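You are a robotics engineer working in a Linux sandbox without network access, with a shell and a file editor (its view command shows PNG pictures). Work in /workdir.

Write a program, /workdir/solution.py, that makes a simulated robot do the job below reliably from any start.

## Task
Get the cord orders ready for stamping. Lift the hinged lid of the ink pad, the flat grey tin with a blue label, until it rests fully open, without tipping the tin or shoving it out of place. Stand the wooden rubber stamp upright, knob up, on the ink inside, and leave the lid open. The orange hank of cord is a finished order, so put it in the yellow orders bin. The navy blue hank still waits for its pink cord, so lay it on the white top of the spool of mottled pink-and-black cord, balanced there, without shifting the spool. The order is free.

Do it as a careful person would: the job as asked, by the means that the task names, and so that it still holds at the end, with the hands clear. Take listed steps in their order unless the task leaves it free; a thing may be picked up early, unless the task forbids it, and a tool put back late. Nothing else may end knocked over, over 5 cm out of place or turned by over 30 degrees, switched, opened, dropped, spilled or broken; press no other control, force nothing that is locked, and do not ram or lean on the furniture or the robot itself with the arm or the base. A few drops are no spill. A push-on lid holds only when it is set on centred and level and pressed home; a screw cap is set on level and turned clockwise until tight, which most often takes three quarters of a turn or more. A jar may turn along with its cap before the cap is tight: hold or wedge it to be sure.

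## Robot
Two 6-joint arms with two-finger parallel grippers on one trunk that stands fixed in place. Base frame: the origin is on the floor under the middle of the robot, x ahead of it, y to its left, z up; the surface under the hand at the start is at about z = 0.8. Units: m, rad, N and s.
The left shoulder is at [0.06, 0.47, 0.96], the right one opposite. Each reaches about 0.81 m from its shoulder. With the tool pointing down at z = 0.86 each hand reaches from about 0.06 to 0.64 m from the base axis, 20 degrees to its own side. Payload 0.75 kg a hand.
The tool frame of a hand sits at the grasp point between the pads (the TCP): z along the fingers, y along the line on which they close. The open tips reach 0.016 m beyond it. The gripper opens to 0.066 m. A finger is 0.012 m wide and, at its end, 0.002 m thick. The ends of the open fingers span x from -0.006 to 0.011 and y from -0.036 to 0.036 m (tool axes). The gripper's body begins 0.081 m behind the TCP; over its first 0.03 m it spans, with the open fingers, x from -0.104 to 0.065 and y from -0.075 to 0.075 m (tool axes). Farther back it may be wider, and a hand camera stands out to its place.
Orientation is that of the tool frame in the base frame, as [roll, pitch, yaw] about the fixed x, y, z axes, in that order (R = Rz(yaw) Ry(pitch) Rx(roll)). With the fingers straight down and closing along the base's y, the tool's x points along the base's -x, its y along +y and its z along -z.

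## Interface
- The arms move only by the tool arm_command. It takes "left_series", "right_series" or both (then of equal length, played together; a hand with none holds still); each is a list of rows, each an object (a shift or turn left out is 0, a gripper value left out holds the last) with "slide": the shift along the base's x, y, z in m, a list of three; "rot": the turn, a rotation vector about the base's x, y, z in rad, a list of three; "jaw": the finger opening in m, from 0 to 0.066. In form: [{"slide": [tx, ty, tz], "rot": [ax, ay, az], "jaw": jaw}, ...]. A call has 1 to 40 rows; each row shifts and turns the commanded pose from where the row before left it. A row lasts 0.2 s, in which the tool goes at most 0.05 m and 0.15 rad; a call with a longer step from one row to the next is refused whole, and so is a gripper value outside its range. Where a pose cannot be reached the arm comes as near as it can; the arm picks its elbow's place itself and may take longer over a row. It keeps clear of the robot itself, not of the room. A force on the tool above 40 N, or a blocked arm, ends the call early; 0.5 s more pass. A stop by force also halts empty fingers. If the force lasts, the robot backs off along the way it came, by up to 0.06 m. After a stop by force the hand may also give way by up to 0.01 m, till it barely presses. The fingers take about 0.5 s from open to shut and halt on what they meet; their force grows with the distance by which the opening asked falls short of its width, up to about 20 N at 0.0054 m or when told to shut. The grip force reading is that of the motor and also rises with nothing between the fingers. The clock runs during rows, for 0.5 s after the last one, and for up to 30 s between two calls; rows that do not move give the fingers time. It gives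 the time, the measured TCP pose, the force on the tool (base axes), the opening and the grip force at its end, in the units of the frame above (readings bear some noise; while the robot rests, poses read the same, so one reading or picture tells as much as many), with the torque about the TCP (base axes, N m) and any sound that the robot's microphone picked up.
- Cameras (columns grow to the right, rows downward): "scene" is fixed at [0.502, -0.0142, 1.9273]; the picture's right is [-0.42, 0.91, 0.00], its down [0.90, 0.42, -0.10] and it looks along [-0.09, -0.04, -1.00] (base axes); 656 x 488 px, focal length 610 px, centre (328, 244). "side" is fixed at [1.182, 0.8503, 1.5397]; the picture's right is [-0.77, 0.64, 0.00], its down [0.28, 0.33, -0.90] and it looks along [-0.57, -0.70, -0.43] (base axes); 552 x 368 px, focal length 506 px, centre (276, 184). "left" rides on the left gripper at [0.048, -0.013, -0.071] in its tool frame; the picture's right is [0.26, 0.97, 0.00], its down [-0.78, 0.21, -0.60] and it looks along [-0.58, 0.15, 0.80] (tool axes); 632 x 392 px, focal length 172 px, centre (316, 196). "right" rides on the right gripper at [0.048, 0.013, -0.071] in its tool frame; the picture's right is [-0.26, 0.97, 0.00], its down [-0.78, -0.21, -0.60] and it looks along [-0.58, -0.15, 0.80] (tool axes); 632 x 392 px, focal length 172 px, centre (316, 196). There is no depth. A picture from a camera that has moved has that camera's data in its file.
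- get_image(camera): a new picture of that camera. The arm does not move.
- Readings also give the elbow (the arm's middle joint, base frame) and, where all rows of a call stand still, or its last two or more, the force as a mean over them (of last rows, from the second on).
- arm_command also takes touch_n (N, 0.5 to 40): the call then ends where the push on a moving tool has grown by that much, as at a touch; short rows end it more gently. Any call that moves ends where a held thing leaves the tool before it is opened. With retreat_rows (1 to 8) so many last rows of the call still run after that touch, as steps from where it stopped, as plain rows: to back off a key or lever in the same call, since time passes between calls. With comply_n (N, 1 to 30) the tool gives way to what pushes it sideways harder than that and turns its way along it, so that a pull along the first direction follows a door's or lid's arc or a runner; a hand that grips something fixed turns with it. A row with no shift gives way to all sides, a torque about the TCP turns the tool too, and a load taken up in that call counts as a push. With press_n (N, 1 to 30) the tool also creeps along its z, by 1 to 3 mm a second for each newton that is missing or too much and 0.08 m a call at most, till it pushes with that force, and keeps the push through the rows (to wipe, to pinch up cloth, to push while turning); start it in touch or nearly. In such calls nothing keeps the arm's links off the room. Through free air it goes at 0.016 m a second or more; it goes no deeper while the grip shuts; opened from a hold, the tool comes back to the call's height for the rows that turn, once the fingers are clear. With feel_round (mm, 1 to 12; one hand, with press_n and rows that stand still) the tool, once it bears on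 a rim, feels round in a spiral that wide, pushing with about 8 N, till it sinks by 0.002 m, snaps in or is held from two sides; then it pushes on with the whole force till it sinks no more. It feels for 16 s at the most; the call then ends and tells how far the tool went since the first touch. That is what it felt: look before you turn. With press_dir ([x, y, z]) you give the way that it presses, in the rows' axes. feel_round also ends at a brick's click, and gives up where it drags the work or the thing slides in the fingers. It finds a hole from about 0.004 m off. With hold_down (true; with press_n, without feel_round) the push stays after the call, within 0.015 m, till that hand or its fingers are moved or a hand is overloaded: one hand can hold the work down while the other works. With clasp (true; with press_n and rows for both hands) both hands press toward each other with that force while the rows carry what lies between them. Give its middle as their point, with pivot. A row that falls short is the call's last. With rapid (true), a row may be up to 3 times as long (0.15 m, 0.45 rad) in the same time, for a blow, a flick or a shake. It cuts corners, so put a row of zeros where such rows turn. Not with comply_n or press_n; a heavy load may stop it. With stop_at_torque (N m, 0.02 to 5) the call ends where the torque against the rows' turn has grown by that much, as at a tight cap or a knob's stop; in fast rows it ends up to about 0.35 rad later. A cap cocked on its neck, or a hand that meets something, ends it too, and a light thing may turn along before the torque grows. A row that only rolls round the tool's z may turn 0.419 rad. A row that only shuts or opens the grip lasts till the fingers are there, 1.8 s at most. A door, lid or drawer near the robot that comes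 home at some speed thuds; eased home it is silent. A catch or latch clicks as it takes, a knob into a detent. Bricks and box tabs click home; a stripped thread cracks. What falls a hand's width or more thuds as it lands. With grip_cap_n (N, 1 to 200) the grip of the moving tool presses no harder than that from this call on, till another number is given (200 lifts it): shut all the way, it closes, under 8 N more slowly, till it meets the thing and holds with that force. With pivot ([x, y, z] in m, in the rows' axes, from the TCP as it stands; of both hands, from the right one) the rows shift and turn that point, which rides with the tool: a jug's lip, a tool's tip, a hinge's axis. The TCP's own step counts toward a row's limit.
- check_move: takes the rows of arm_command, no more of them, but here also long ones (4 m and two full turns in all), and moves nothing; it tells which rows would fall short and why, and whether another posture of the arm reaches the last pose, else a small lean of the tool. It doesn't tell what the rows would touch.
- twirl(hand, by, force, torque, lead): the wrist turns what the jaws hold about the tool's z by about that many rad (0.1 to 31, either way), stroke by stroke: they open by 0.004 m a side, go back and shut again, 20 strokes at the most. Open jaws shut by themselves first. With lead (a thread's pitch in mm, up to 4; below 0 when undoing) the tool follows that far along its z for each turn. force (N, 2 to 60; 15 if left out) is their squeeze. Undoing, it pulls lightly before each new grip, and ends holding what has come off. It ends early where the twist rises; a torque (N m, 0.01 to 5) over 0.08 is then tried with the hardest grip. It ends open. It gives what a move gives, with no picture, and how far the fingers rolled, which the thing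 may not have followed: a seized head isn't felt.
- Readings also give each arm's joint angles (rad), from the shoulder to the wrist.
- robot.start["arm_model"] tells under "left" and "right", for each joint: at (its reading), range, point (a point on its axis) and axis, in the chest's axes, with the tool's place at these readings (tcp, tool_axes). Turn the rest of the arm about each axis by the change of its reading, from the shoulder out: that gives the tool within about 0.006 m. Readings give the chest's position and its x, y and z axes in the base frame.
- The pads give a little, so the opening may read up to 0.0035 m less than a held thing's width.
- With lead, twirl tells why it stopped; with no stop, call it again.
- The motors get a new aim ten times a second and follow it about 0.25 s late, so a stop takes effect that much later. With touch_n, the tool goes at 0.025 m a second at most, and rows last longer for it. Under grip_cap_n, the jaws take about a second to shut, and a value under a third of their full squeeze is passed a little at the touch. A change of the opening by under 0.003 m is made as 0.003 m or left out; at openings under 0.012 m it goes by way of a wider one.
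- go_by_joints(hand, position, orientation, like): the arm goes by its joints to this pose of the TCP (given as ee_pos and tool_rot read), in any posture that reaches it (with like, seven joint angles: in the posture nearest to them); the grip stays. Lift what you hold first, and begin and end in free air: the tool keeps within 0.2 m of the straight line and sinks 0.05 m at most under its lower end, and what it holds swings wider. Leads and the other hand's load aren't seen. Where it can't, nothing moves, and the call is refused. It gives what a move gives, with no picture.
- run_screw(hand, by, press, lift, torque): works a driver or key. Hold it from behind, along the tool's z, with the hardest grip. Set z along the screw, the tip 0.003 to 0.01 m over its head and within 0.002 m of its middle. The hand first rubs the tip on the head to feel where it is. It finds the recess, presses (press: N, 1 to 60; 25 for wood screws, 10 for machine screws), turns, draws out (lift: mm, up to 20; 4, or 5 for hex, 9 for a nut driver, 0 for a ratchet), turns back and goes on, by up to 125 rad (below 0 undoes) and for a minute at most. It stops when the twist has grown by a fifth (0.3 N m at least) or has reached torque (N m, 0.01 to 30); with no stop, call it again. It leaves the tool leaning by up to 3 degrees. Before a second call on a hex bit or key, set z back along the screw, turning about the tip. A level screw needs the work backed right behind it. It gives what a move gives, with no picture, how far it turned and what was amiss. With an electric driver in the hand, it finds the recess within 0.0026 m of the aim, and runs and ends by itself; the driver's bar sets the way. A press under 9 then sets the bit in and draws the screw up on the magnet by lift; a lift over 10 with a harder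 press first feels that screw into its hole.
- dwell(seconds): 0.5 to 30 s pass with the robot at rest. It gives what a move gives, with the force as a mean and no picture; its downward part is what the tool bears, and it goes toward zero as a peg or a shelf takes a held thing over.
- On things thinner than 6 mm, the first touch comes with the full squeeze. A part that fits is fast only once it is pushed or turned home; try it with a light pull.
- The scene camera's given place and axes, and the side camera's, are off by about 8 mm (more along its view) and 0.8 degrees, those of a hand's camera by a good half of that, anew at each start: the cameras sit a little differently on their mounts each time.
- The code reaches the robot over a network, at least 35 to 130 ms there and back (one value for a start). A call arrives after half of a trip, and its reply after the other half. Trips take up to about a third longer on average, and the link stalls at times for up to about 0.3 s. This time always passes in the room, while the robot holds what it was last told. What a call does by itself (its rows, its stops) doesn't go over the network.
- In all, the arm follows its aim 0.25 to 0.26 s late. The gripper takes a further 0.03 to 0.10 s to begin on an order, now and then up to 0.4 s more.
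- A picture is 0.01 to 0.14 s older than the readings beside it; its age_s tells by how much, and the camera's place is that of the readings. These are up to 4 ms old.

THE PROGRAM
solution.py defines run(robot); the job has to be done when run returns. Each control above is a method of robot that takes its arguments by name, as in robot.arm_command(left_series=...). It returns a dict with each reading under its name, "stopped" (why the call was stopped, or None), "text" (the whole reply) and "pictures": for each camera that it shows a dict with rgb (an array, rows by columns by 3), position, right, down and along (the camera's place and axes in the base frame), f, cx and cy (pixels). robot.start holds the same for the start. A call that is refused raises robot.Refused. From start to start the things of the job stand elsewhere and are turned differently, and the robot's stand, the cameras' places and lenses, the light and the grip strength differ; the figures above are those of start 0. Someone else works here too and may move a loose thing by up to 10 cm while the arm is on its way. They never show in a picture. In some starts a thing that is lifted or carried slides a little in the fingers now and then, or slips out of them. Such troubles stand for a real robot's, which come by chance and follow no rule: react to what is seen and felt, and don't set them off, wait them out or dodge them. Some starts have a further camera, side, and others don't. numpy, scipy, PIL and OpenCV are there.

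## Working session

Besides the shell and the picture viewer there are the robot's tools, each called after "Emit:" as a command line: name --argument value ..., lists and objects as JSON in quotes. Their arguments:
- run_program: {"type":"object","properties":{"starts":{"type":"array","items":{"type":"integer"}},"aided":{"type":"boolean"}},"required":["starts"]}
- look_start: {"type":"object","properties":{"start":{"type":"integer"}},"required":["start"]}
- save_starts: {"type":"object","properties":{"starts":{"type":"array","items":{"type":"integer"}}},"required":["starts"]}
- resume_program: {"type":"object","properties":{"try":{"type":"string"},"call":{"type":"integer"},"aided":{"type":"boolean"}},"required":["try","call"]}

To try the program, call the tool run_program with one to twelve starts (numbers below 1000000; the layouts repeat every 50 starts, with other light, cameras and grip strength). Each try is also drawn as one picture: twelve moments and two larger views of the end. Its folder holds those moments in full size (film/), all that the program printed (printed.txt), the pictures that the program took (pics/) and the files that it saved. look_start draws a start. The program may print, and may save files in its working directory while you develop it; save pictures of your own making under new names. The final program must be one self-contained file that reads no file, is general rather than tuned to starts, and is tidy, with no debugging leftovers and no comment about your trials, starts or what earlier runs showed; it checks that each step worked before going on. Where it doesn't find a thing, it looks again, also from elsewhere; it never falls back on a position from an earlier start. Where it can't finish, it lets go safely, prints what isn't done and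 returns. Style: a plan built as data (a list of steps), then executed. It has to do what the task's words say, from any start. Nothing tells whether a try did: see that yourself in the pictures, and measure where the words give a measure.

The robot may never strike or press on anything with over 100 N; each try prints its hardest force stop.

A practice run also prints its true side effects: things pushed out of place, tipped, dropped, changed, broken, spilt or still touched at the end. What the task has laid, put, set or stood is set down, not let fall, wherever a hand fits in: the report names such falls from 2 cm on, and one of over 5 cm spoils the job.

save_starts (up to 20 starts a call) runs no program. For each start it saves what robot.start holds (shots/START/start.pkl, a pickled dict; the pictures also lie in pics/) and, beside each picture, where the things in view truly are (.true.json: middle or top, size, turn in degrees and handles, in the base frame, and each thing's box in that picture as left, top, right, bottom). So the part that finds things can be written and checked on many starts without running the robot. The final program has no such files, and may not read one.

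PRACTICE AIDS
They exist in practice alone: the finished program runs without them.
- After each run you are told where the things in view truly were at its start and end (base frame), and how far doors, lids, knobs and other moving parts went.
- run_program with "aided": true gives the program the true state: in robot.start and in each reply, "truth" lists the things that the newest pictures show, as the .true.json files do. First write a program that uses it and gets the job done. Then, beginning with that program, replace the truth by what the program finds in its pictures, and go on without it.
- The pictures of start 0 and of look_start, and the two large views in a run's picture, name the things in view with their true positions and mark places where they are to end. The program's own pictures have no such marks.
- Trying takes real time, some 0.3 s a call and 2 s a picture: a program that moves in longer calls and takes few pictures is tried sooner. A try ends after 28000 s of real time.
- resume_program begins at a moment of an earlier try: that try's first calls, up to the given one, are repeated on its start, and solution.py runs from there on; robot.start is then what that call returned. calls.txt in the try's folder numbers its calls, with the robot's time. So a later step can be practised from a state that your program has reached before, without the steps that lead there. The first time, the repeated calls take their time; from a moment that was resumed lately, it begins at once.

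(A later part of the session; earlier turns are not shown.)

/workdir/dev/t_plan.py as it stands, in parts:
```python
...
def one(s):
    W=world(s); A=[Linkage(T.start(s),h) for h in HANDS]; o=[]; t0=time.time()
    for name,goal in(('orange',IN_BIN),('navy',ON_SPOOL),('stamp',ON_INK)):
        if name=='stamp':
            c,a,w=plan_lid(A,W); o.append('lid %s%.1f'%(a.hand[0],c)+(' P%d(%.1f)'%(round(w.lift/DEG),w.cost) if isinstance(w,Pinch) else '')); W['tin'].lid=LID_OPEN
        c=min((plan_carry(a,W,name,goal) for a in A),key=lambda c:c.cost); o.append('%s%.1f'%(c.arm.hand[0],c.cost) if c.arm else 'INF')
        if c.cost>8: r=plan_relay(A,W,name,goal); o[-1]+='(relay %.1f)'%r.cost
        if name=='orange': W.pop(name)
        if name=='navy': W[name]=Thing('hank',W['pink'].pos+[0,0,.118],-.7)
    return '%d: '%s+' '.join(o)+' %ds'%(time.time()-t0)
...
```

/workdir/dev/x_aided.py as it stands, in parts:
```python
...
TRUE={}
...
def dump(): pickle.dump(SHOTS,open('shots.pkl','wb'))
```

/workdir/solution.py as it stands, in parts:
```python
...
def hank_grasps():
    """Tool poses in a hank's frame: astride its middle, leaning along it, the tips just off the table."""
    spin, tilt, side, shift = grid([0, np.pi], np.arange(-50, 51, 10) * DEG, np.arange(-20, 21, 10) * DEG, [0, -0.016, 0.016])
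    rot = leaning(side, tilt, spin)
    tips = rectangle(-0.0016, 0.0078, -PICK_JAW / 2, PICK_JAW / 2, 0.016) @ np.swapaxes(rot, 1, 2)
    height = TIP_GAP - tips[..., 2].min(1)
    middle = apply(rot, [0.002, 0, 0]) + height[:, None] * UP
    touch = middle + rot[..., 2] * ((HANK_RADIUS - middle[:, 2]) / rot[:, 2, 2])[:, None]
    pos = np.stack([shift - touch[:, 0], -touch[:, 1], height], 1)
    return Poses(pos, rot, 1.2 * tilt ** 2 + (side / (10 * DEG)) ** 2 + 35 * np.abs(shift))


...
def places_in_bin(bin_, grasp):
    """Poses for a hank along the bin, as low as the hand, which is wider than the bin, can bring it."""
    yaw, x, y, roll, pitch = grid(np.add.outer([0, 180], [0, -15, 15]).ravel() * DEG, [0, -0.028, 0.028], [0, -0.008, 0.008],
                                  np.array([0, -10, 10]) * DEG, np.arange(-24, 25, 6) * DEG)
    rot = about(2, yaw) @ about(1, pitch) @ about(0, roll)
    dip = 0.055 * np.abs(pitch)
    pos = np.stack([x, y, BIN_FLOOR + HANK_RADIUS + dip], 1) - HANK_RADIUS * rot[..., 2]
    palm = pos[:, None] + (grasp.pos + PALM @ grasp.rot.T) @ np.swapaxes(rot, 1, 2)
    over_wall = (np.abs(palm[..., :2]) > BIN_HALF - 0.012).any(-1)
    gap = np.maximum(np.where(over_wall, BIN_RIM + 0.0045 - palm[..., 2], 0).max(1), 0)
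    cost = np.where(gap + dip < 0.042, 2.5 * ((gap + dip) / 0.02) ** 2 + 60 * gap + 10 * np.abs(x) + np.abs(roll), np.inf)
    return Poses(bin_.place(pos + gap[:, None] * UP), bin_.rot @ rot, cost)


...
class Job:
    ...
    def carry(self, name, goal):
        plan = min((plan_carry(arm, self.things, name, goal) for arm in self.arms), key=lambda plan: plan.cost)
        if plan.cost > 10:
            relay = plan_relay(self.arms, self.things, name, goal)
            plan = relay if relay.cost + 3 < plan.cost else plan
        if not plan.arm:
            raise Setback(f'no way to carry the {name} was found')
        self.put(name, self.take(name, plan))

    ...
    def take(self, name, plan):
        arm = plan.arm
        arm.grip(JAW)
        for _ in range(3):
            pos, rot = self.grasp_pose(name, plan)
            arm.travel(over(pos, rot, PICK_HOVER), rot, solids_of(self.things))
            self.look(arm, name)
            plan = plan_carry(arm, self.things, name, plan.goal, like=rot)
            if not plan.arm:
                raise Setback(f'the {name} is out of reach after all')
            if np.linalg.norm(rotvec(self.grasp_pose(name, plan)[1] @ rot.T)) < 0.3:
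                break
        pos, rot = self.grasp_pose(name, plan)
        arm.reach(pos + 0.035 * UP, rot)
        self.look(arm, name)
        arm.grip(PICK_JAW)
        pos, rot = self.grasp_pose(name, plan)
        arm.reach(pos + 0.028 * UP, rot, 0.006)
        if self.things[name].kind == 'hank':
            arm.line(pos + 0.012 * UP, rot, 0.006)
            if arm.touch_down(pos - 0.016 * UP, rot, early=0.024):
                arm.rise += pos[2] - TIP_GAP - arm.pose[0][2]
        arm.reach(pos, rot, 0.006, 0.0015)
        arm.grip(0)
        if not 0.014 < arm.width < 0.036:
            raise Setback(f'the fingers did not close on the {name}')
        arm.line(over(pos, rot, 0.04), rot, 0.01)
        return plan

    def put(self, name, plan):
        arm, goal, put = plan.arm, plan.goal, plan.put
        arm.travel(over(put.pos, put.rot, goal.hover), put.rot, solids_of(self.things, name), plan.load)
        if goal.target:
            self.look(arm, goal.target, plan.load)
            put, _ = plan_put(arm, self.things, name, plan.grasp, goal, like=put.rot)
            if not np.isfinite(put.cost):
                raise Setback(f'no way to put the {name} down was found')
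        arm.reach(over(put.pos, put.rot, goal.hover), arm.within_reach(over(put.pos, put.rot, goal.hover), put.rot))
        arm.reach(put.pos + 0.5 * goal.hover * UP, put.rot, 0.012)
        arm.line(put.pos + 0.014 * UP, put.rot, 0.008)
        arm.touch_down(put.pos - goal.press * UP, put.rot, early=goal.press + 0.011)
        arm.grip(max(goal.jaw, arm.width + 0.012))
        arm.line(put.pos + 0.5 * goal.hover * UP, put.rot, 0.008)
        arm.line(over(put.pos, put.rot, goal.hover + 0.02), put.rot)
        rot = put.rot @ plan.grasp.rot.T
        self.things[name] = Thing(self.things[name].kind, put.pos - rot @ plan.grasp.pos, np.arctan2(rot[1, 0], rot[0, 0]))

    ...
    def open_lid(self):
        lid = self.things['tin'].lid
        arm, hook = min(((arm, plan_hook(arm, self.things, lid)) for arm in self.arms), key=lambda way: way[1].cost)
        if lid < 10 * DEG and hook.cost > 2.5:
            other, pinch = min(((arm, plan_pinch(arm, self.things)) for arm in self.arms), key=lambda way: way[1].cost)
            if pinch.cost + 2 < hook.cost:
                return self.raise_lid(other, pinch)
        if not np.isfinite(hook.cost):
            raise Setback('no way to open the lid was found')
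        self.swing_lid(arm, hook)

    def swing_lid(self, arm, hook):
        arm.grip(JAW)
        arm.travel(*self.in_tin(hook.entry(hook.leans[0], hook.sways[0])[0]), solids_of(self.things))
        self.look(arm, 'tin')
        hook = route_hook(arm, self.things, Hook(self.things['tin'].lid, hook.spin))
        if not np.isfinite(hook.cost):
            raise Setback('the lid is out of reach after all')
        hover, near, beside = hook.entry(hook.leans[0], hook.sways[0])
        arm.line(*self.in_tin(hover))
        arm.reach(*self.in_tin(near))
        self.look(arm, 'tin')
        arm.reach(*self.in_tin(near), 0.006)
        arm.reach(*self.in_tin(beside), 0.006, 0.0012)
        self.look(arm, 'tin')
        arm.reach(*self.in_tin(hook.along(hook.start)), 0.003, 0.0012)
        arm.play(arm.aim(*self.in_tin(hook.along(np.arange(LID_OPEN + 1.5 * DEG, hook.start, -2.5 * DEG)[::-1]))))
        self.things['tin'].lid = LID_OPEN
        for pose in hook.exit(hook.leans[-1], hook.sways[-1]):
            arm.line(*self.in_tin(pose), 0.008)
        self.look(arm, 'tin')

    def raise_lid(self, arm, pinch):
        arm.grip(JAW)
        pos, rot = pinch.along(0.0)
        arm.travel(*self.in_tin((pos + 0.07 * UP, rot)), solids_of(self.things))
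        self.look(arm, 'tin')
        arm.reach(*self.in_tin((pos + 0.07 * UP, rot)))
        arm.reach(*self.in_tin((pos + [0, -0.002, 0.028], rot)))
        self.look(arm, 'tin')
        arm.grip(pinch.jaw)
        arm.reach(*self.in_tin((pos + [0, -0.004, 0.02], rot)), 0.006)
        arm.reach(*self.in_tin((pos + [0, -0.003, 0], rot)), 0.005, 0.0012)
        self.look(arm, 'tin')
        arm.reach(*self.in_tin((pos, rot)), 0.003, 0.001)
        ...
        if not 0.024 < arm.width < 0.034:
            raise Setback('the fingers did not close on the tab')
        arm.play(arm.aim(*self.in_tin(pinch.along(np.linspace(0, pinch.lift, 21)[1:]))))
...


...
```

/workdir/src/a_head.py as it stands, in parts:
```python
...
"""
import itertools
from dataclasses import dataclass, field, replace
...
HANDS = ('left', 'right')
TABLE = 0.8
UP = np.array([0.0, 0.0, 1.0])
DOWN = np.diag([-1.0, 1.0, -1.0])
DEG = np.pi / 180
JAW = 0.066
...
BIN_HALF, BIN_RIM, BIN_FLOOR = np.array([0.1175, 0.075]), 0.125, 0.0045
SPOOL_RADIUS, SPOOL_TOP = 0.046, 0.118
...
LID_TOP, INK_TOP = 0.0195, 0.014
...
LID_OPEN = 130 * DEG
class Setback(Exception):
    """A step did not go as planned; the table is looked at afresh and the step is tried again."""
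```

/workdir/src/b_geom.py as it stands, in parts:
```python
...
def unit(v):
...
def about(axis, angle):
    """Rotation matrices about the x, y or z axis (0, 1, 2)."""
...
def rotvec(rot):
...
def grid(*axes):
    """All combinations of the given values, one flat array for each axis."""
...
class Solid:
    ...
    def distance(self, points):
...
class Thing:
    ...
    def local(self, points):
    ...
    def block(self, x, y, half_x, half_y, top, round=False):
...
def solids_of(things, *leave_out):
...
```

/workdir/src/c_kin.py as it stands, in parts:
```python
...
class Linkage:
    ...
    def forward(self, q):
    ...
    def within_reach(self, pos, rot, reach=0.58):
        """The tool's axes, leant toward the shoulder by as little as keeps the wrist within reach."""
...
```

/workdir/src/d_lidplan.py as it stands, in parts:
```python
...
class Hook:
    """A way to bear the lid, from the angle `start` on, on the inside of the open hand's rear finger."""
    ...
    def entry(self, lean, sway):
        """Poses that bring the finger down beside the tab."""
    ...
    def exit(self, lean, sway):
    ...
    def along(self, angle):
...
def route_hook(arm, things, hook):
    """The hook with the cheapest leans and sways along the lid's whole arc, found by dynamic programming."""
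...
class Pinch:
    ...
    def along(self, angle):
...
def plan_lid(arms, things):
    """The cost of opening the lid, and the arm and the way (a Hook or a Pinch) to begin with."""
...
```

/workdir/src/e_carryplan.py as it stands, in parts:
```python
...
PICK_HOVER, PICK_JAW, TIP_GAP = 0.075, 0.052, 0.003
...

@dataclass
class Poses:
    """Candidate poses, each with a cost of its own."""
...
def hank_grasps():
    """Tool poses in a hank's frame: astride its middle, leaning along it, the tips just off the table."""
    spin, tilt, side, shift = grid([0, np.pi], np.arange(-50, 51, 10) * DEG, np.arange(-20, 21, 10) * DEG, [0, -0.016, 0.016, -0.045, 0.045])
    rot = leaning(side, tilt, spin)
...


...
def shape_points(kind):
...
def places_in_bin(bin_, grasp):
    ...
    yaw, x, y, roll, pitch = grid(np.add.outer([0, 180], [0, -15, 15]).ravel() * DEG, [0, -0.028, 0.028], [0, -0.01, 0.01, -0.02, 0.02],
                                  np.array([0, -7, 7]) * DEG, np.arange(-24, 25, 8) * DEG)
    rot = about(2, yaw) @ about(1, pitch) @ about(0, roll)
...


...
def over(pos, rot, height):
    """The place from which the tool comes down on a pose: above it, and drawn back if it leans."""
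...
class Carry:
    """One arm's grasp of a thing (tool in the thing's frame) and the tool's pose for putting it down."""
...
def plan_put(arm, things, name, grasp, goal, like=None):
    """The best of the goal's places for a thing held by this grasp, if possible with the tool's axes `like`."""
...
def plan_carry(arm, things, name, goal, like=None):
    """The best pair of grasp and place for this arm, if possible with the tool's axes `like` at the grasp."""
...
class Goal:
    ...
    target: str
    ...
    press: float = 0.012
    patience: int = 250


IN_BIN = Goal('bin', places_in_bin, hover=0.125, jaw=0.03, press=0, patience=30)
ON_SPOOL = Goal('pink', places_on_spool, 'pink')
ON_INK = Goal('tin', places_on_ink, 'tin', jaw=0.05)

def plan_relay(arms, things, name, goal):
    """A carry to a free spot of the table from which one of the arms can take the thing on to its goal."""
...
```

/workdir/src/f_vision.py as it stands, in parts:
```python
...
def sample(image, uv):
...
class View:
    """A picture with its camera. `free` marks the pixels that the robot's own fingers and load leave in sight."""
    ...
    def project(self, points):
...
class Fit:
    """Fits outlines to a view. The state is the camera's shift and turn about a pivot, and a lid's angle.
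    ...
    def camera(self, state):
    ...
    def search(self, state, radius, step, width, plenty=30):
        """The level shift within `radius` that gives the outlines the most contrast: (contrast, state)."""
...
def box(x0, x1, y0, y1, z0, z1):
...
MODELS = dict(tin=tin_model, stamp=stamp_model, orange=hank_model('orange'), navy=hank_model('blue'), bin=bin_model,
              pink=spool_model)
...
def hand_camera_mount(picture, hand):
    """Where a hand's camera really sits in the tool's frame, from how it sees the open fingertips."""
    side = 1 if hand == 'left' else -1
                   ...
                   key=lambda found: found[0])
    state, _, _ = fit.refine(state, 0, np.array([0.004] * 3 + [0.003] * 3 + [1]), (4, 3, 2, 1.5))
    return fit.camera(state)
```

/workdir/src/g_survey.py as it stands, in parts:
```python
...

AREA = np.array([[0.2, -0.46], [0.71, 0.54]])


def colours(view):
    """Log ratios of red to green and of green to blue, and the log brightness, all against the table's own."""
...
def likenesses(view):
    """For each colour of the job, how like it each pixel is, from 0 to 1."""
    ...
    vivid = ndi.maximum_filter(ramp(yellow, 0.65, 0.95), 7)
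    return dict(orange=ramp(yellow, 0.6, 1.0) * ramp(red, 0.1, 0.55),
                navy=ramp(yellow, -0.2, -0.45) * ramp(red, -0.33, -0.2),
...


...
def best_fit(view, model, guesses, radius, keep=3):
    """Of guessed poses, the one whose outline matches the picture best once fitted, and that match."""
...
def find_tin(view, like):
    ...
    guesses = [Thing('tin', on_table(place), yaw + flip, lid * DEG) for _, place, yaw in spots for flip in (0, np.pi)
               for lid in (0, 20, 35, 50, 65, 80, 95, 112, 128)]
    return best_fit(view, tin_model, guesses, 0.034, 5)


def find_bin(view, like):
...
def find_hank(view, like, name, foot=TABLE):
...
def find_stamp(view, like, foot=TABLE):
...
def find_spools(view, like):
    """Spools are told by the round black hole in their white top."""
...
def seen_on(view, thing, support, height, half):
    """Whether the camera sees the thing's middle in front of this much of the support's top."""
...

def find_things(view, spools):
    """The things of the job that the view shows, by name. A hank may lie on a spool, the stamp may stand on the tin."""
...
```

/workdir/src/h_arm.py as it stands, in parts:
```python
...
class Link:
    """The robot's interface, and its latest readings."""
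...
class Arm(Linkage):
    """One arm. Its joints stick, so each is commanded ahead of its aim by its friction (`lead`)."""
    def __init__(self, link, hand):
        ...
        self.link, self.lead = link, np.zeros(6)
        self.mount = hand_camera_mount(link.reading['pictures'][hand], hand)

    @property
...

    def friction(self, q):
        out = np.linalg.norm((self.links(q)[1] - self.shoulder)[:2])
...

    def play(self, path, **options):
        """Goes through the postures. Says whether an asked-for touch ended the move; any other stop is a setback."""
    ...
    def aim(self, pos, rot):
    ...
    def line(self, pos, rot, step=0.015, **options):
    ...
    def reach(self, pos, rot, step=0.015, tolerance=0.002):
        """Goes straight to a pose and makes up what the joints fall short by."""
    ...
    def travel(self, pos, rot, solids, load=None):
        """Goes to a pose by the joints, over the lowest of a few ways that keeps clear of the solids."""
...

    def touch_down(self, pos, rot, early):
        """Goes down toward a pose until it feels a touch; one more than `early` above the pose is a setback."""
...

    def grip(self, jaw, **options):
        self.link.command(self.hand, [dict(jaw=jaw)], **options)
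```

```bash
cd /workdir; python3 - <<'E'
p='src/e_carryplan.py'; s=open(p).read()
s=s.replace("[0, -0.016, 0.016, -0.045, 0.045])","[0, -0.016, 0.016])").replace("np.arange(-24, 25, 8)","np.arange(-24, 25, 6)").replace("patience=30)","patience=60)")
old=s[s.index("def plan_relay"):]
new='''def plan_relay(arms, things, name, goal, later):
    """A carry to a free spot of the table from which an arm can take the thing on to its goal, as things stand `later`."""
    x, y = grid(np.arange(0.33, 0.46, 0.03), np.arange(-0.24, 0.33, 0.04))
    spots = np.stack([x, y, np.full(len(x), TABLE)], 1)
    free = np.min([solid.distance(spots + height * UP) for solid in solids_of(later, name) for height in (0, 0.08)], 0)
    stops = [(abs(np.linalg.norm(spot - taker.shoulder) - 0.5) / 3 - min(room, 0.13) + np.linalg.norm(spot - things[name].pos) / 8,
              taker, spot) for taker in arms if plan_carry_possible(taker, later, goal) for spot, room in zip(spots, free) if room > 0.075]
    carries = [Carry()]
    for _, taker, spot in sorted(stops, key=lambda stop: stop[0])[:12]:
        for yaw in np.arctan2(*(spot - taker.shoulder)[1::-1]) + np.array([0, -0.7, 0.7]):
            places = Poses(np.tile(spot, (2, 1)), about(2, [yaw, yaw + np.pi]), np.zeros(2))
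            carry = best_carry(arms, things, name, Goal(None, lambda *_, places=places: places, patience=60))
            if carry.arm:
                onward = plan_carry(taker, {**later, name: Thing(things[name].kind, spot, yaw)}, name, goal)
                carries += [replace(carry, cost=carry.cost + onward.cost)] * bool(onward.arm)
        if len(carries) > 4:
            break
    return min(carries, key=lambda carry: carry.cost)


'''.replace("if plan_carry_possible(taker, later, goal) ","if np.linalg.norm(later[goal.target].pos - taker.shoulder) < 0.76\n             ")
s=s.replace(old,new)
s=s.replace('''@dataclass
class Goal:''','''def best_carry(arms, things, name, goal):
    return min((plan_carry(arm, things, name, goal) for arm in arms), key=lambda carry: carry.cost)


@dataclass
class Goal:''')
open(p,'w').write(s)

p='src/f_vision.py'; s=open(p).read()
s=s.replace('''    """Where a hand's camera really sits in the tool's frame, from how it sees the open fingertips."""''','''    """How well the open fingertips are matched, and from that where the hand's camera really sits in the tool's frame."""''')
s=s.replace('''    state, _, _ = fit.refine(state, 0, np.array([0.004] * 3 + [0.003] * 3 + [1]), (4, 3, 2, 1.5))
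    return fit.camera(state)''','''    state, match, _ = fit.refine(state, 0, np.array([0.004] * 3 + [0.003] * 3 + [1]), (4, 3, 2, 1.5))
    return match + fit.search(state, 0, 1, 1.5, 120)[0], fit.camera(state)''')
open(p,'w').write(s)

p='src/g_survey.py'; s=open(p).read()
old=s[s.index("def find_things"):]
new='''def find_things(view, like, spools):
    """The things of the job that the view shows, by name. A hank may lie on a spool, the stamp may stand on the tin."""
    found = dict(tin=find_tin(view, like), bin=find_bin(view, like), stamp=find_stamp(view, like))
    tin, stamp = found['tin'][1], found['stamp'][1]
    if tin and stamp and seen_on(view, stamp, tin, INK_TOP, (0.055, 0.038)):
        found['stamp'] = find_stamp(view, like, TABLE + INK_TOP)
    if tin:
        ink = cv2.convexHull(view.project(tin.place(box(-0.05, 0.05, -0.032, 0.032, 0.013, 0.02))).round().astype(np.int32))
        like = {**like, 'navy': cv2.fillConvexPoly(like['navy'].copy(), ink, 0)}
    for name in ('orange', 'navy'):
        found[name] = _, hank = find_hank(view, like, name)
        if hank and any(seen_on(view, hank, spool, SPOOL_TOP, SPOOL_RADIUS) for spool in spools):
            found[name] = find_hank(view, like, name, TABLE + SPOOL_TOP)
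    return {name: thing for name, (match, thing) in found.items() if match > LEAST_MATCH[name]}


def pinkness(view, spool):
    """How much the side of the spool that faces the camera looks like mottled pink-and-black cord, from 0 to 1."""
    toward = view.pos - spool.pos
    angle, height = grid(np.arctan2(toward[1], toward[0]) + np.linspace(-0.7, 0.7, 25), np.linspace(0.02, 0.07, 25))
    uv = view.project(spool.place(np.stack([0.037 * np.cos(angle), 0.037 * np.sin(angle), height], 1)))
    red, yellow, bright = (sample(channel, uv[sample(view.free, uv) > 0.99]) for channel in colours(view))
    pink, black = (red > 0.15) & (red < 0.9) & (np.abs(yellow) < 0.6 * red), (bright < -1.0) & (red < 0.3)
    return 4 * pink.sum() * black.sum() / len(uv) ** 2
'''
s=s.replace(old,new)
s=s.replace("AREA = np.array([[0.2, -0.46], [0.71, 0.54]])\n","AREA = np.array([[0.2, -0.46], [0.71, 0.54]])\nLEAST_MATCH = dict(tin=0.55, bin=0.4, stamp=0.5, orange=0.35, navy=0.35)\n")
s=s.replace("""    return dict(orange=""","""    return dict(table=table, orange=""")
s=s.replace("""    return best_fit(view, tin_model, guesses, 0.034, 5)""","""    over_table = copy.copy(view)
    over_table.free = view.free * like['table']
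    return best_fit(over_table, tin_model, guesses, 0.034, 5)""").replace("for lid in (0, 20, 35, 50, 65, 80, 95, 112, 128)","for lid in (128, 112, 95, 80, 65, 50, 35, 20, 0)")
open(p,'w').write(s)
p='src/a_head.py'; s=open(p).read(); s=s.replace("import itertools","import copy\nimport itertools"); open(p,'w').write(s)

p='src/h_arm.py'; s=open(p).read()
s=s.replace("""        self.mount = hand_camera_mount(link.reading['pictures'][hand], hand)
""","""        self.mounts = [hand_camera_mount(link.reading['pictures'][hand], hand)]

    @property
    def mount(self):
        return max(self.mounts, key=lambda mount: mount[0])[1]
""")
old=s[s.index("    def touch_down"):s.index("    def grip")]
new='''    def touch_down(self, pos, rot, beyond, early=0.02):
        """Goes down to a pose, or by `beyond` farther, and says whether it met something that bears the hand.

        The joints' friction can feel like a touch, so one that comes too soon is tried with a plain short step.
        """
        for _ in range(8):
            if not self.line(pos - beyond * UP, rot, 0.004, touch_n=3.5):
                return False
            here = self.pose[0]
            if here[2] - pos[2] < 0.004:
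                return True
            self.line(here + 0.004 * unit(pos - here), rot, 0.004)
            if here[2] - self.pose[0][2] < 0.0015:
                break
        if self.pose[0][2] - pos[2] > early:
            raise Setback(f'the {self.hand} hand met something on its way down')
        return True

    def back_off(self):
        pos, rot = self.pose
        if pos[2] < 0.98:
            self.line(pos + 0.045 * unit(UP - rot[:, 2]), rot, 0.008)

'''
s=s.replace(old,new); open(p,'w').write(s)
E
cat > src/i_job.py <<'E'
# ---------------------------------------------------------------- the job

LOOKOUTS = [np.array([x, y, TABLE]) for x, y in ((0.6, 0.05), (0.58, -0.2), (0.55, 0.28), (0.42, -0.1), (0.42, 0.2))]


class Job:
    """What the robot knows of the table, and what it can do there."""

    def __init__(self, robot):
        self.link = Link(robot)
        self.arms = [Arm(self.link, hand) for hand in HANDS]
        self.spools = {}    # remembered, since a hank may hide one; placed as by the scene camera
        self.seen = {}      # all things, as the scene camera places them
        self.things = {}    # all things, as the arms' readings place them
        self.fixes = []     # (name, its place by the scene camera, the offset from there that a hand's camera found)
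        self.held = None    # (name, Carry) while a thing is in a hand

    # ------------------------------------------------------------ looking

    def park(self):
        for arm in self.arms:
            spot = np.array([0.25, arm.shoulder[1], 1.1])
            if np.linalg.norm(arm.pose[0] - spot) > 0.04:
                arm.travel(spot, DOWN, solids_of(self.things))
            if len(arm.mounts) < 2:
                arm.grip(JAW)
                arm.mounts.append(hand_camera_mount(self.link.picture(arm.hand), arm.hand))

    def remember_spool(self, spool, refresh):
        for name, known in self.spools.items():
            if np.linalg.norm(known.pos - spool.pos) < 0.06:
                self.spools[name] = spool if refresh else known
                return
        self.spools[next(f'spool {n}' for n in itertools.count() if f'spool {n}' not in self.spools)] = spool

    def survey(self):
        """Finds the things with the scene camera, and corrects them by the latest fix on a thing that hasn't moved."""
        view = View(self.link.picture('scene'))
        like = likenesses(view)
        for spool in find_spools(view, like):
            self.remember_spool(spool, refresh=True)
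        self.seen = {**find_things(view, like, self.spools.values()), **self.spools}
        offset = next((offset for name, pos, offset in reversed(self.fixes)
                       if name in self.seen and np.linalg.norm(self.seen[name].pos - pos) < 0.006), np.zeros(3))
        self.things = {name: replace(thing, pos=thing.pos + offset) for name, thing in self.seen.items()}
        for arm in self.arms:
            arm.rise, arm.twist = 0.0, np.zeros(3)

    def peer(self, spot):
        """Brings the nearer hand's camera to look down at a slant on a spot of the table."""
        arm = min(self.arms, key=lambda arm: np.linalg.norm(spot - arm.shoulder))
        ahead = unit((spot - arm.shoulder) * [1, 1, 0])
        rot = about(2, np.arctan2(ahead[1], ahead[0])) @ about(1, -32 * DEG) @ DOWN
        arm.travel(spot - 0.09 * ahead + 0.24 * UP, rot, solids_of(self.things))
        return arm

    def need(self, *names):
        """Makes sure that these things are known; what the scene camera doesn't show, a hand's camera looks for."""
        for spot in LOOKOUTS:
            if all(name in self.things for name in names):
                break
            view = self.peer(spot).view()
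            self.things = {**find_things(view, likenesses(view), self.spools.values()), **self.things}
            self.park()
        missing = [name for name in names if name not in self.things]
        if missing:
            raise Setback('not found: ' + ', '.join(missing))

    def locate(self, arm, name, view, radius):
        """Fits a thing to a hand's view. Corrects the arm's height and lean, and all places, by it; gives the shift."""
        thing = self.things[name]
        fit = Fit(view, MODELS.get(name, spool_model), thing, arm.forward(arm.q)[0])
        state = np.r_[0, 0, arm.rise, arm.twist, thing.lid]
        spread = np.array([0.6 * radius, 0.6 * radius, 0.007, 0.045, 0.045, 0.06, 0.04 if thing.lid else 0.005])
        state, match, length = fit.refine(fit.search(state, radius, 0.003, 5)[1], np.r_[np.zeros(6), thing.lid], spread,
                                          (16, 12, 8, 5, 3, 2, 2))
        if match < 0.45 or length < 60 or np.abs(state[3:6]).max() > 14 * DEG or abs(state[2]) > 0.025:
            raise Setback(f'the {name} is not where it was seen')
        arm.rise, arm.twist = state[2], state[3:6]
        for other in self.things.values():
            other.pos = other.pos - [state[0], state[1], 0]
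        if name in self.seen:
            self.fixes.append((name, self.seen[name].pos, (thing.pos - self.seen[name].pos) * [1, 1, 0]))
        return np.hypot(*state[:2])

    def look(self, arm, name):
        """Corrects by the empty hand's camera. A large shift may mean that the thing was moved: that takes a new survey."""
        if self.locate(arm, name, arm.view(), 0.03) > 0.022:
            raise Setback(f'the {name} may have been moved')

    def pick_out_spool(self):
        """Looks at the spools within reach from the side, and names the one with pink-and-black cord."""
        scores, lookouts = {}, list(LOOKOUTS[:3])
        while max(scores.values(), default=0) < 0.25:
            names = sorted((name for name in self.spools if name not in scores), key=lambda name: self.spools[name].pos[0])
            if not names and not lookouts:
                break
            arm = self.peer(self.things[names[0]].pos if names else lookouts.pop(0))
            view, offset = arm.view(), np.zeros(3)
            if names:
                scores[names[0]] = 0
                try:
                    self.locate(arm, names[0], view, 0.045)
                except Setback:
                    self.spools.pop(names[0])
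                else:
                    view.pos, view.rot = arm.camera()
                    offset = self.things[names[0]].pos - self.spools[names[0]].pos
                    scores[names[0]] = pinkness(view, self.things[names[0]])
            for spool in find_spools(view, likenesses(view)):
                self.remember_spool(replace(spool, pos=spool.pos - offset), refresh=False)
            self.things = {**{name: replace(spool, pos=spool.pos + offset) for name, spool in self.spools.items()}, **self.things}
            self.park()
        name = max(scores, key=scores.get, default=None)
        if not name or scores[name] < 0.08:
            raise Setback('no spool of pink-and-black cord was found')
        self.spools['pink'] = self.spools.pop(name)
        self.fixes = [('pink' if fixed == name else fixed, *rest) for fixed, *rest in self.fixes]

    # ------------------------------------------------------------ taking and putting

    def carry(self, name, goal):
        self.need(name, goal.target)
        plan = best_carry(self.arms, self.things, name, goal)
        if not plan.arm or plan.grasp.cost > 8:
            relay = plan_relay(self.arms, self.things, name, goal, self.things)
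            plan = relay if relay.cost + 3 < plan.cost else plan
        self.move(name, plan)

    def move(self, name, plan):
        if not plan.arm:
            raise Setback(f'no way to carry the {name} was found')
        self.put(name, self.take(name, plan))

    def grasp_pose(self, name, plan):
        return self.things[name].place(plan.grasp.pos), self.things[name].rot @ plan.grasp.rot

    def take(self, name, plan):
        arm = plan.arm
        for _ in range(3):
            pos, rot = self.grasp_pose(name, plan)
            arm.travel(over(pos, rot, PICK_HOVER), rot, solids_of(self.things))
            self.look(arm, name)
            plan = plan_carry(arm, self.things, name, plan.goal, like=rot)
            if not plan.arm:
                raise Setback(f'the {name} is out of reach after all')
            if np.linalg.norm(rotvec(self.grasp_pose(name, plan)[1] @ rot.T)) < 0.3:
                break
        pos, rot = self.grasp_pose(name, plan)
        arm.reach(pos + 0.035 * UP, rot)
        self.look(arm, name)
        arm.grip(PICK_JAW)
        pos, rot = self.grasp_pose(name, plan)
        arm.reach(pos + 0.028 * UP, rot, 0.006)
        if self.things[name].kind == 'hank':
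            arm.line(pos + 0.012 * UP, rot, 0.006)
            if arm.touch_down(pos - TIP_GAP * UP, rot, beyond=0.012, early=0.012):
                arm.rise += pos[2] - TIP_GAP - arm.pose[0][2]
        arm.reach(pos, rot, 0.006, 0.0015)
        arm.grip(0)
        if not 0.014 < arm.width < 0.036:
            raise Setback(f'the fingers did not close on the {name}')
        self.held = name, plan
        arm.line(pos + 0.04 * UP, rot, 0.01)
        return plan

    def put(self, name, plan):
        arm, goal, put = plan.arm, plan.goal, plan.put
        if goal.target:
            aside = goal.aside * arm.sign * unit(put.rot[:, 1] * [-1, -1, 0])
            arm.travel(over(put.pos, put.rot, goal.hover) + aside, put.rot, solids_of(self.things, name), plan.load)
            self.check_hold(name, plan)
            self.locate(arm, goal.target, arm.view(plan.load), goal.doubt)
            put, _ = plan_put(arm, self.things, name, plan.grasp, goal, like=put.rot)
            if not np.isfinite(put.cost):
                raise Setback(f'no way to put the {name} down was found')
        hover = over(put.pos, put.rot, goal.hover)
        arm.travel(hover, put.rot, solids_of(self.things, name), plan.load)
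        self.check_hold(name, plan)
        arm.reach(put.pos + 0.5 * goal.hover * UP, arm.within_reach(put.pos + 0.5 * goal.hover * UP, put.rot), 0.012)
        arm.line(put.pos + 0.018 * UP, put.rot, 0.008)
        arm.touch_down(put.pos, put.rot, goal.press)
        arm.grip(max(goal.jaw, arm.width + 0.01))
        self.held = None
        rot = put.rot @ plan.grasp.rot.T
        self.things[name] = Thing(self.things[name].kind, put.pos - rot @ plan.grasp.pos, np.arctan2(rot[1, 0], rot[0, 0]))
        arm.line(put.pos + 0.5 * goal.hover * UP, put.rot, 0.008)
        arm.line(hover + 0.02 * UP, put.rot)
        arm.grip(JAW)

    def check_hold(self, name, plan):
        if plan.arm.width < 0.01:
            raise Setback(f'the {name} has slipped from the fingers')

    def recover(self):
        """After a setback: sets down what is held where it came from, opens the hands and lifts them clear."""
        if self.held and self.held[1].arm.width > 0.01:
            name, plan = self.held
            plan.arm.back_off()
            self.put(name, replace(plan, goal=Goal(None, None), put=Poses(*self.grasp_pose(name, plan), 0)))
        self.held = None
        for arm in self.arms:
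            if arm.width < JAW - 0.004:
                arm.grip(min(arm.width + 0.014, JAW), grip_cap_n=200)
            arm.back_off()
            arm.grip(JAW)

    # ------------------------------------------------------------ the lid

    def in_tin(self, pose):
        return self.things['tin'].place(pose[0]), self.things['tin'].rot @ pose[1]

    def move_stamp_aside(self):
        later = {**self.things, 'tin': replace(self.things['tin'], lid=LID_OPEN)}
        self.move('stamp', plan_relay(self.arms, self.things, 'stamp', ON_INK, later))

    def open_lid(self):
        self.need('tin')
        cost, arm, way = plan_lid(self.arms, self.things)
        if np.isfinite(cost):
            (self.swing_lid if isinstance(way, Hook) else self.raise_lid)(arm, way)
        elif 'stamp' in self.things and np.linalg.norm(self.things['stamp'].pos - self.things['tin'].pos) < 0.16:
            self.move_stamp_aside()
        else:
            raise Setback('no way to open the lid was found')

    def swing_lid(self, arm, hook):
        arm.travel(*self.in_tin(hook.entry(hook.leans[0], hook.sways[0])[0]), solids_of(self.things))
        self.look(arm, 'tin')
        hook = route_hook(arm, self.things, Hook(hook.start, hook.spin))
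        if not np.isfinite(hook.cost):
            raise Setback('the lid is out of reach after all')
        hover, near, beside = hook.entry(hook.leans[0], hook.sways[0])
        arm.line(*self.in_tin(hover))
        arm.reach(*self.in_tin(near))
        self.look(arm, 'tin')
        arm.reach(*self.in_tin(near), 0.006)
        arm.reach(*self.in_tin(beside), 0.006, 0.0012)
        self.look(arm, 'tin')
        arm.reach(*self.in_tin(hook.along(hook.start)), 0.003, 0.0012)
        arm.play(arm.aim(*self.in_tin(hook.along(np.arange(LID_OPEN + 3 * DEG, hook.start, -2.5 * DEG)[::-1]))))
        self.things['tin'].lid = LID_OPEN
        for pose in hook.exit(hook.leans[-1], hook.sways[-1]):
            arm.line(*self.in_tin(pose), 0.008)

    def raise_lid(self, arm, pinch):
        pos, rot = pinch.along(0.0)
        arm.travel(*self.in_tin((pos + 0.07 * UP, rot)), solids_of(self.things))
        self.look(arm, 'tin')
        arm.reach(*self.in_tin((pos + 0.07 * UP, rot)))
        arm.reach(*self.in_tin((pos + [0, -0.002, 0.028], rot)))
        self.look(arm, 'tin')
        arm.grip(pinch.jaw)
        arm.reach(*self.in_tin((pos + [0, -0.004, 0.02], rot)), 0.006)
        arm.reach(*self.in_tin((pos + [0, -0.003, 0], rot)), 0.005, 0.0012)
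        self.look(arm, 'tin')
        arm.reach(*self.in_tin((pos, rot)), 0.003, 0.001)
        arm.grip(0, grip_cap_n=4)
        if not 0.024 < arm.width < 0.034:
            raise Setback('the fingers did not close on the tab')
        arm.play(arm.aim(*self.in_tin(pinch.along(np.arange(pinch.lift, 0, -2.5 * DEG)[::-1]))))
        arm.grip(pinch.jaw, grip_cap_n=200)
        self.things['tin'].lid = pinch.lift
        pos, rot = self.in_tin(pinch.along(pinch.lift))
        arm.line(pos + 0.06 * UP, rot, 0.01)
        arm.grip(JAW)

    # ------------------------------------------------------------ checks

    def lies(self, name, target, half, low, high):
        """Whether a thing's foot is seen within `half` of the target's middle, between two heights."""
        if name not in self.things or target not in self.things:
            return False
        place = self.things[target].local(self.things[name].pos)
        return (np.abs(place[:2]) < half).all() and low < place[2] < high

    def lid_is_open(self):
        return 'tin' in self.things and self.things['tin'].lid > LID_OPEN - 8 * DEG

    def stamp_clears_lid(self):
        if self.lid_is_open() or 'stamp' not in self.things or 'tin' not in self.things:
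            return True
        sweep = self.things['tin'].block(0, 0.022, 0.055, 0.07, 0.1)
        return sweep.distance(self.things['stamp'].place(shape_points('stamp'))).min() > 0.02


# ---------------------------------------------------------------- the plan

@dataclass(eq=False)
class Step:
    aim: str
    done: callable
    act: callable
    after: tuple = ()
    tries: int = 6


SPOOL_KNOWN = Step('the spool of pink-and-black cord is picked out', lambda job: 'pink' in job.spools, Job.pick_out_spool, tries=3)
LID_IS_OPEN = Step("the ink pad's lid rests fully open", Job.lid_is_open, Job.open_lid, tries=7)
PLAN = [
    SPOOL_KNOWN,
    Step('the orange hank lies in the yellow bin', lambda job: job.lies('orange', 'bin', BIN_HALF - 0.012, -0.01, 0.02),
         lambda job: job.carry('orange', IN_BIN)),
    Step('the navy hank lies on the pink spool', lambda job: job.lies('navy', 'pink', 0.016, 0.1, 0.14),
         lambda job: job.carry('navy', ON_SPOOL), after=(SPOOL_KNOWN,)),
    Step('the stamp stands clear of the lid', Job.stamp_clears_lid, Job.move_stamp_aside, tries=4),
    LID_IS_OPEN,
    Step('the stamp stands on the ink', lambda job: job.lies('stamp', 'tin', (0.016, 0.013), 0.005, 0.02),
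         lambda job: job.carry('stamp', ON_INK), after=(LID_IS_OPEN,)),
]


def attempt(action, *arguments):
    """Runs an action and says whether it went through."""
    try:
        action(*arguments)
    except Setback as setback:
        print('Setback:', setback)
        return False
    return True


def run(robot):
    job, tried = Job(robot), dict.fromkeys(PLAN, 0)
    while True:
        attempt(job.park) or attempt(job.park)
        job.survey()
        undone = [step for step in PLAN if not step.done(job)]
        ready = [step for step in undone if tried[step] < step.tries and not set(step.after) & set(undone)]
        if not ready:
            break
        tried[ready[0]] += 1
        if not attempt(ready[0].act, job):
            attempt(job.recover) or attempt(job.recover)
    for step in undone:
        print('Not done:', step.aim)
    if not undone:
        print('All done.')
E
python3 - <<'E'
p='/workdir/src/e_carryplan.py'; s=open(p).read()
s=s.replace("    patience: int = 250\n","    patience: int = 250\n    aside: float = 0.0\n    doubt: float = 0.025\n")
s=s.replace("patience=60)\nON_SPOOL = Goal('pink', places_on_spool, 'pink')","patience=60, doubt=0.015)\nON_SPOOL = Goal('pink', places_on_spool, 'pink', hover=0.055, aside=0.03)")
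open(p,'w').write(s)
p='/workdir/src/h_arm.py'; s=open(p).read()
s=s.replace("    def friction(","""    def camera(self):
        pos, rot = self.pose
        return pos + rot @ self.mount[0], rot @ self.mount[1]

    def friction(""")
open(p,'w').write(s)
E
cat > dev/x_log.py <<'E'


import pickle,time,traceback
np.set_printoptions(precision=3,suppress=True,linewidth=170)
LOG=[]; SHOTS=[]; TRUE={}
def note(*a): LOG.append(' '.join(str(x) for x in a)); open('notes.txt','w').write('\n'.join(LOG)+'\n')
TN={'ink pad':'tin','rubber stamp':'stamp','orange hank of cord':'orange','navy blue hank of cord':'navy','order bin':'bin','pink camouflage cord spool':'pink'}
def take_truth(o):
    T=o.get('truth') or []
    for t in (T['things'] if isinstance(T,dict) else T): TRUE[t['name']]=t
def picture(self,camera):
    o=self.robot.get_image(camera=camera); take_truth(o); return o['pictures'][camera]
Link.picture=picture
_cmd=Link.command
def command(self,hand,rows,**k):
    s=_cmd(self,hand,rows,**k); r=self.reading
    if s or rows[0].get('jaw',1)<.06 or r.get('sound'): note('   cmd',hand,round(rows[0].get('jaw',-1),3),k or '','->',(s or '')[:70],'pos',r[hand+'_ee_pos'],'w',r[hand+'_grip_width'],'F',r[hand+'_contact_force'],r.get('sound') or '')
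    FORCES.append((r[hand+'_joint angles'][3],float(np.linalg.norm(r[hand+'_contact_force']))))
    return s
FORCES=[]
Link.command=command
def keep(tag,view,arm=None,**k):
    SHOTS.append(dict(tag=tag,rgb=view.rgb.astype(np.uint8),pos=view.pos,rot=view.rot,focal=view.focal,centre=view.centre,free=view.free>0,true=dict(TRUE),tool=arm and arm.forward(arm.q),hand=arm and arm.hand,mount=arm and arm.mount,width=arm and arm.width,**k))
_refine=Fit.refine
def refine(self,*a):
    global LAST
    LAST=_refine(self,*a); return LAST
Fit.refine=refine
_locate=Job.locate
def locate(self,arm,name,view,radius):
    held=self.held and self.held[1]
    keep(name,view,arm,load=held and held.load,grasp=held and (held.grasp.pos,held.grasp.rot),held=self.held and self.held[0],thing=dict(vars(self.things[name])),rise=arm.rise,twist=arm.twist,radius=radius)
    try: return _locate(self,arm,name,view,radius)
    finally: x,q,n=LAST; note('  look#%d'%(len(SHOTS)-1),arm.hand[0],name,np.round(x[:3]*1e3).astype(int),np.round(x[3:]/DEG).astype(int),'q%.2f n%d w%.4f'%(q,n,arm.width))
Job.locate=locate
_pink=pinkness
def pinkness(v,s): p=_pink(v,s); note('  pinkness %.2f'%p); SHOTS[-1].update(cam=(v.pos,v.rot),spool=s.pos); return p
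_ft=find_things
def find_things(view,*a): keep('scene',view); return _ft(view,*a)
_survey=Job.survey
def survey(self):
    _survey(self); o=''
    for n,k in TN.items():
        t=self.things.get(k); u=TRUE.get(n)
        if t is None: o+=' %s?'%k
        elif u: o+=' %s(%d,%d,%d)%+d%+d'%(k[:2],*np.round(np.array(u['centre'])*1e3),*np.round((t.pos[:2]-u['centre'][:2])*1e3))+('T%d'%u['tilt'] if u.get('tilt',0)>3 else '')
        else: o+=' %s(%d,%d,%d)'%(k[:2],*np.round(t.pos*1e3))
    note('survey#%d t%d'%(len(SHOTS)-1,self.link.reading['time_s'])+o,'lid %.0f/%s'%(self.things['tin'].lid/DEG if 'tin' in self.things else -1,TRUE.get("ink pad's lid",{}).get('now')),'S%d'%len(self.spools))
Job.survey=survey
def attempt(action,*a):
    try: action(*a)
    except Setback as s:
        note('SETBACK',s); print('Setback:',s); return False
    return True
for _s in PLAN:
    def _act(job,f=_s.act,aim=_s.aim): note('==',aim); f(job)
    _s.act=_act
_run=run
def run(robot):
    try: _run(robot)
    except BaseException: note('CRASH',traceback.format_exc()); raise
    finally: pickle.dump(SHOTS,open('shots.pkl','wb')); pickle.dump(FORCES,open('forces.pkl','wb'))
E
sh dev/build.sh dev/x_log.py; python3 - <<'E'
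import re
p='/workdir/dev/t_plan.py'; s=open(p).read(); s=s.replace("if c.cost>8: r=plan_relay(A,W,name,goal);","if not c.arm or c.grasp.cost>8: r=plan_relay(A,W,name,goal,W);"); open(p,'w').write(s)
E
OMP_NUM_THREADS=1 python3 dev/t_plan.py 26 30 33 8 10
```

```text
26: r13.1 INF(relay 1.7) lid r1.3 l4.7 2s
30: r5.8 INF(relay 3.6) lid r1.5 r0.4 4s
33: r21.9 l0.7 lid r0.4 l0.1 2s
8: r13.1 l1.3 lid l2.8 l0.1 3s
10: r11.4 l2.1 lid l4.5 l0.2 3s
```

Emit:
run_program --starts '[4,6,26,33]' --aided true

```text
start 4: the program ran to its end; ended at 350 s after 181 calls; force stops 0; side effects: none; picture: runs/011_start4/film.png
truly, at the start (base frame, m): ink pad's lid middle [0.418, 0.005, 0.818], turned to -0.0 degrees (shut 0.0, open 130.0); rubber stamp middle [0.357, 0.126, 0.839], turned -113.0 degrees; ink pad middle [0.423, 0.003, 0.808], turned -110.0 degrees; orange hank of cord middle [0.292, -0.086, 0.815], turned -120.0 degrees; order bin middle [0.552, -0.261, 0.862], turned 95.0 degrees; navy blue hank of cord middle [0.464, 0.322, 0.815], turned -160.0 degrees; pink camouflage cord spool middle [0.55, -0.087, 0.859], turned -177.0 degrees; pink camouflage cord end middle [0.531, -0.14, 0.804]; white cord spool middle [0.597, 0.166, 0.856], turned -90.0 degrees
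truly, at the end (base frame, m): ink pad's lid middle [0.486, -0.02, 0.849], turned to 130.0 degrees (shut 0.0, open 130.0); rubber stamp middle [0.421, 0.006, 0.853], turned -109.0 degrees; ink pad middle [0.426, 0.002, 0.808], turned -110.0 degrees; orange hank of cord middle [0.557, -0.26, 0.819], turned -177.0 degrees; order bin middle [0.552, -0.261, 0.863], turned 95.0 degrees; navy blue hank of cord middle [0.548, -0.089, 0.93], turned 132.0 degrees; pink camouflage cord spool middle [0.55, -0.087, 0.859], turned -176.0 degrees; scale's ON key middle [0.563, -0.485, 0.838], slid to -0.0 (shut 0.0, open 0.004); scale's ZERO key middle [0.563, -0.513, 0.838], slid to -0.0 (shut 0.0, open 0.004); scale's gram and metre key middle [0.563, -0.541, 0.838], slid to -0.0 (shut 0.0, open 0.004)
truly, parts that move: ink pad's lid turns from 0 (shut) to 130 (open) degrees: -0 at the start, -0 to 130 on the way, 130 at the end; scale's ON key slides from 0 (shut) to 4 (open) mm: -0 at the start, -0 to -0 on the way, -0 at the end; scale's ZERO key slides from 0 (shut) to 4 (open) mm: -0 at the start, -0 to -0 on the way, -0 at the end; scale's gram and metre key slides from 0 (shut) to 4 (open) mm: -0 at the start, -0 to -0 on the way, -0 at the end; scale pan slides from -2 (shut) to 8 (open) mm: -0 at the start, -0 to -0 on the way, -0 at the end
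Setback: the left hand met something on its way down
All done.

start 6: the program ran to its end; ended at 409 s after 211 calls; force stops 0; side effects: none; picture: runs/011_start6/film.png
truly, at the start (base frame, m): ink pad's lid middle [0.448, 0.103, 0.818], turned to -0.0 degrees (shut 0.0, open 130.0); rubber stamp middle [0.33, 0.141, 0.839], turned -8.0 degrees; ink pad middle [0.443, 0.104, 0.808], turned 76.0 degrees; orange hank of cord middle [0.357, -0.054, 0.815], turned -110.0 degrees; order bin middle [0.628, -0.194, 0.862], turned -57.0 degrees; navy blue hank of cord middle [0.383, 0.276, 0.815], turned -103.0 degrees; pink camouflage cord spool middle [0.592, 0.024, 0.859], turned 18.0 degrees; white cord spool middle [0.597, 0.216, 0.856], turned -90.0 degrees; pink camouflage cord end middle [0.597, 0.08, 0.804]
truly, at the end (base frame, m): ink pad's lid middle [0.376, 0.119, 0.85], turned to 126.7 degrees (shut 0.0, open 130.0); rubber stamp middle [0.434, 0.11, 0.853], turned -102.0 degrees; ink pad middle [0.435, 0.106, 0.808], turned 78.0 degrees; orange hank of cord middle [0.592, -0.221, 0.819], turned -145.0 degrees; order bin middle [0.628, -0.194, 0.863], turned -57.0 degrees; navy blue hank of cord middle [0.591, 0.029, 0.93], turned -71.0 degrees; pink camouflage cord spool middle [0.592, 0.024, 0.859], turned 18.0 degrees; scale's ZERO key middle [0.563, -0.463, 0.838], slid to -0.0 (shut 0.0, open 0.004); scale's gram and metre key middle [0.563, -0.491, 0.838], slid to -0.0 (shut 0.0, open 0.004); scale's ON key middle [0.563, -0.435, 0.838], slid to -0.0 (shut 0.0, open 0.004)
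truly, parts that move: ink pad's lid turns from 0 (shut) to 130 (open) degrees: -0 at the start, -0 to 126.7 on the way, 126.7 at the end; scale's ZERO key slides from 0 (shut) to 4 (open) mm: -0 at the start, -0 to -0 on the way, -0 at the end; scale's gram and metre key slides from 0 (shut) to 4 (open) mm: -0 at the start, -0 to -0 on the way, -0 at the end; scale's ON key slides from 0 (shut) to 4 (open) mm: -0 at the start, -0 to -0 on the way, -0 at the end; scale pan slides from -2 (shut) to 8 (open) mm: -0 at the start, -0 to -0 on the way, -0 at the end
Setback: the orange may have been moved
Setback: the left arm does not get to its aim
All done.

start 26: the program ran to its end; ended at 322 s after 180 calls; force stops 0; side effects: none; picture: runs/011_start26/film.png
truly, at the start (base frame, m): ink pad's lid middle [0.465, -0.032, 0.818], turned to -0.0 degrees (shut 0.0, open 130.0); rubber stamp middle [0.513, 0.087, 0.839], turned -118.0 degrees; ink pad middle [0.465, -0.027, 0.808], turned 5.0 degrees; orange hank of cord middle [0.412, -0.267, 0.815], turned -83.0 degrees; order bin middle [0.592, -0.264, 0.862], turned 98.0 degrees; navy blue hank of cord middle [0.507, 0.209, 0.815], turned -53.0 degrees; pink camouflage cord spool middle [0.621, -0.064, 0.859], turned 146.0 degrees
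truly, at the end (base frame, m): ink pad's lid middle [0.459, 0.041, 0.849], turned to 130.0 degrees (shut 0.0, open 130.0); rubber stamp middle [0.464, -0.026, 0.853], turned -174.0 degrees; ink pad middle [0.465, -0.022, 0.808], turned 5.0 degrees; orange hank of cord middle [0.581, -0.257, 0.819], turned -8.0 degrees; order bin middle [0.592, -0.264, 0.863], turned 98.0 degrees; navy blue hank of cord middle [0.619, -0.061, 0.93], turned -134.0 degrees; pink camouflage cord spool middle [0.621, -0.064, 0.859], turned 146.0 degrees
truly, parts that move: ink pad's lid turns from 0 (shut) to 130 (open) degrees: -0 at the start, -0 to 130 on the way, 130 at the end; scale's ON key slides from 0 (shut) to 4 (open) mm: -0 at the start, -0 to -0 on the way, -0 at the end; scale's ZERO key slides from 0 (shut) to 4 (open) mm: -0 at the start, -0 to -0 on the way, -0 at the end; scale's gram and metre key slides from 0 (shut) to 4 (open) mm: -0 at the start, -0 to -0 on the way, -0 at the end; scale pan slides from -2 (shut) to 8 (open) mm: -0 at the start, -0 to -0 on the way, -0 at the end
All done.

start 33: the program ran to its end; ended at 359 s after 182 calls; force stops 0; side effects: none; picture: runs/011_start33/film.png
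truly, at the start (base frame, m): ink pad's lid middle [0.319, 0.056, 0.818], turned to -0.0 degrees (shut 0.0, open 130.0); rubber stamp middle [0.37, 0.209, 0.839], turned 61.0 degrees; ink pad middle [0.319, 0.061, 0.808], turned -2.0 degrees; orange hank of cord middle [0.472, 0.051, 0.815], turned -93.0 degrees; order bin middle [0.61, -0.139, 0.862], turned 9.0 degrees; navy blue hank of cord middle [0.479, 0.404, 0.815], turned 85.0 degrees; pink camouflage cord spool middle [0.581, 0.099, 0.859], turned -58.0 degrees; white cord spool middle [0.597, 0.266, 0.856], turned -90.0 degrees
truly, at the end (base frame, m): ink pad's lid middle [0.321, 0.13, 0.849], turned to 130.0 degrees (shut 0.0, open 130.0); rubber stamp middle [0.318, 0.067, 0.853], turned -3.0 degrees; ink pad middle [0.319, 0.067, 0.808], turned -2.0 degrees; orange hank of cord middle [0.635, -0.174, 0.819], turned -86.0 degrees; order bin middle [0.61, -0.139, 0.863], turned 9.0 degrees; navy blue hank of cord middle [0.583, 0.099, 0.93], turned 123.0 degrees; pink camouflage cord spool middle [0.581, 0.099, 0.859], turned -58.0 degrees; scale's gram and metre key middle [0.563, -0.441, 0.838], slid to -0.0 (shut 0.0, open 0.004); scale's ZERO key middle [0.563, -0.413, 0.838], slid to -0.0 (shut 0.0, open 0.004); scale's ON key middle [0.563, -0.385, 0.838], slid to -0.0 (shut 0.0, open 0.004)
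truly, parts that move: ink pad's lid turns from 0 (shut) to 130 (open) degrees: -0 at the start, -0 to 130 on the way, 130 at the end; scale's gram and metre key slides from 0 (shut) to 4 (open) mm: -0 at the start, -0 to -0 on the way, -0 at the end; scale's ZERO key slides from 0 (shut) to 4 (open) mm: -0 at the start, -0 to -0 on the way, -0 at the end; scale's ON key slides from 0 (shut) to 4 (open) mm: -0 at the start, -0 to -0 on the way, -0 at the end; scale pan slides from -2 (shut) to 8 (open) mm: -0 at the start, -0 to -0 on the way, -0 at the end
Setback: the orange is out of reach after all
Setback: the orange is out of reach after all
Setback: no way to put the orange down was found
Setback: the orange is out of reach after all
Setback: the navy is not where it was seen
All done.
```

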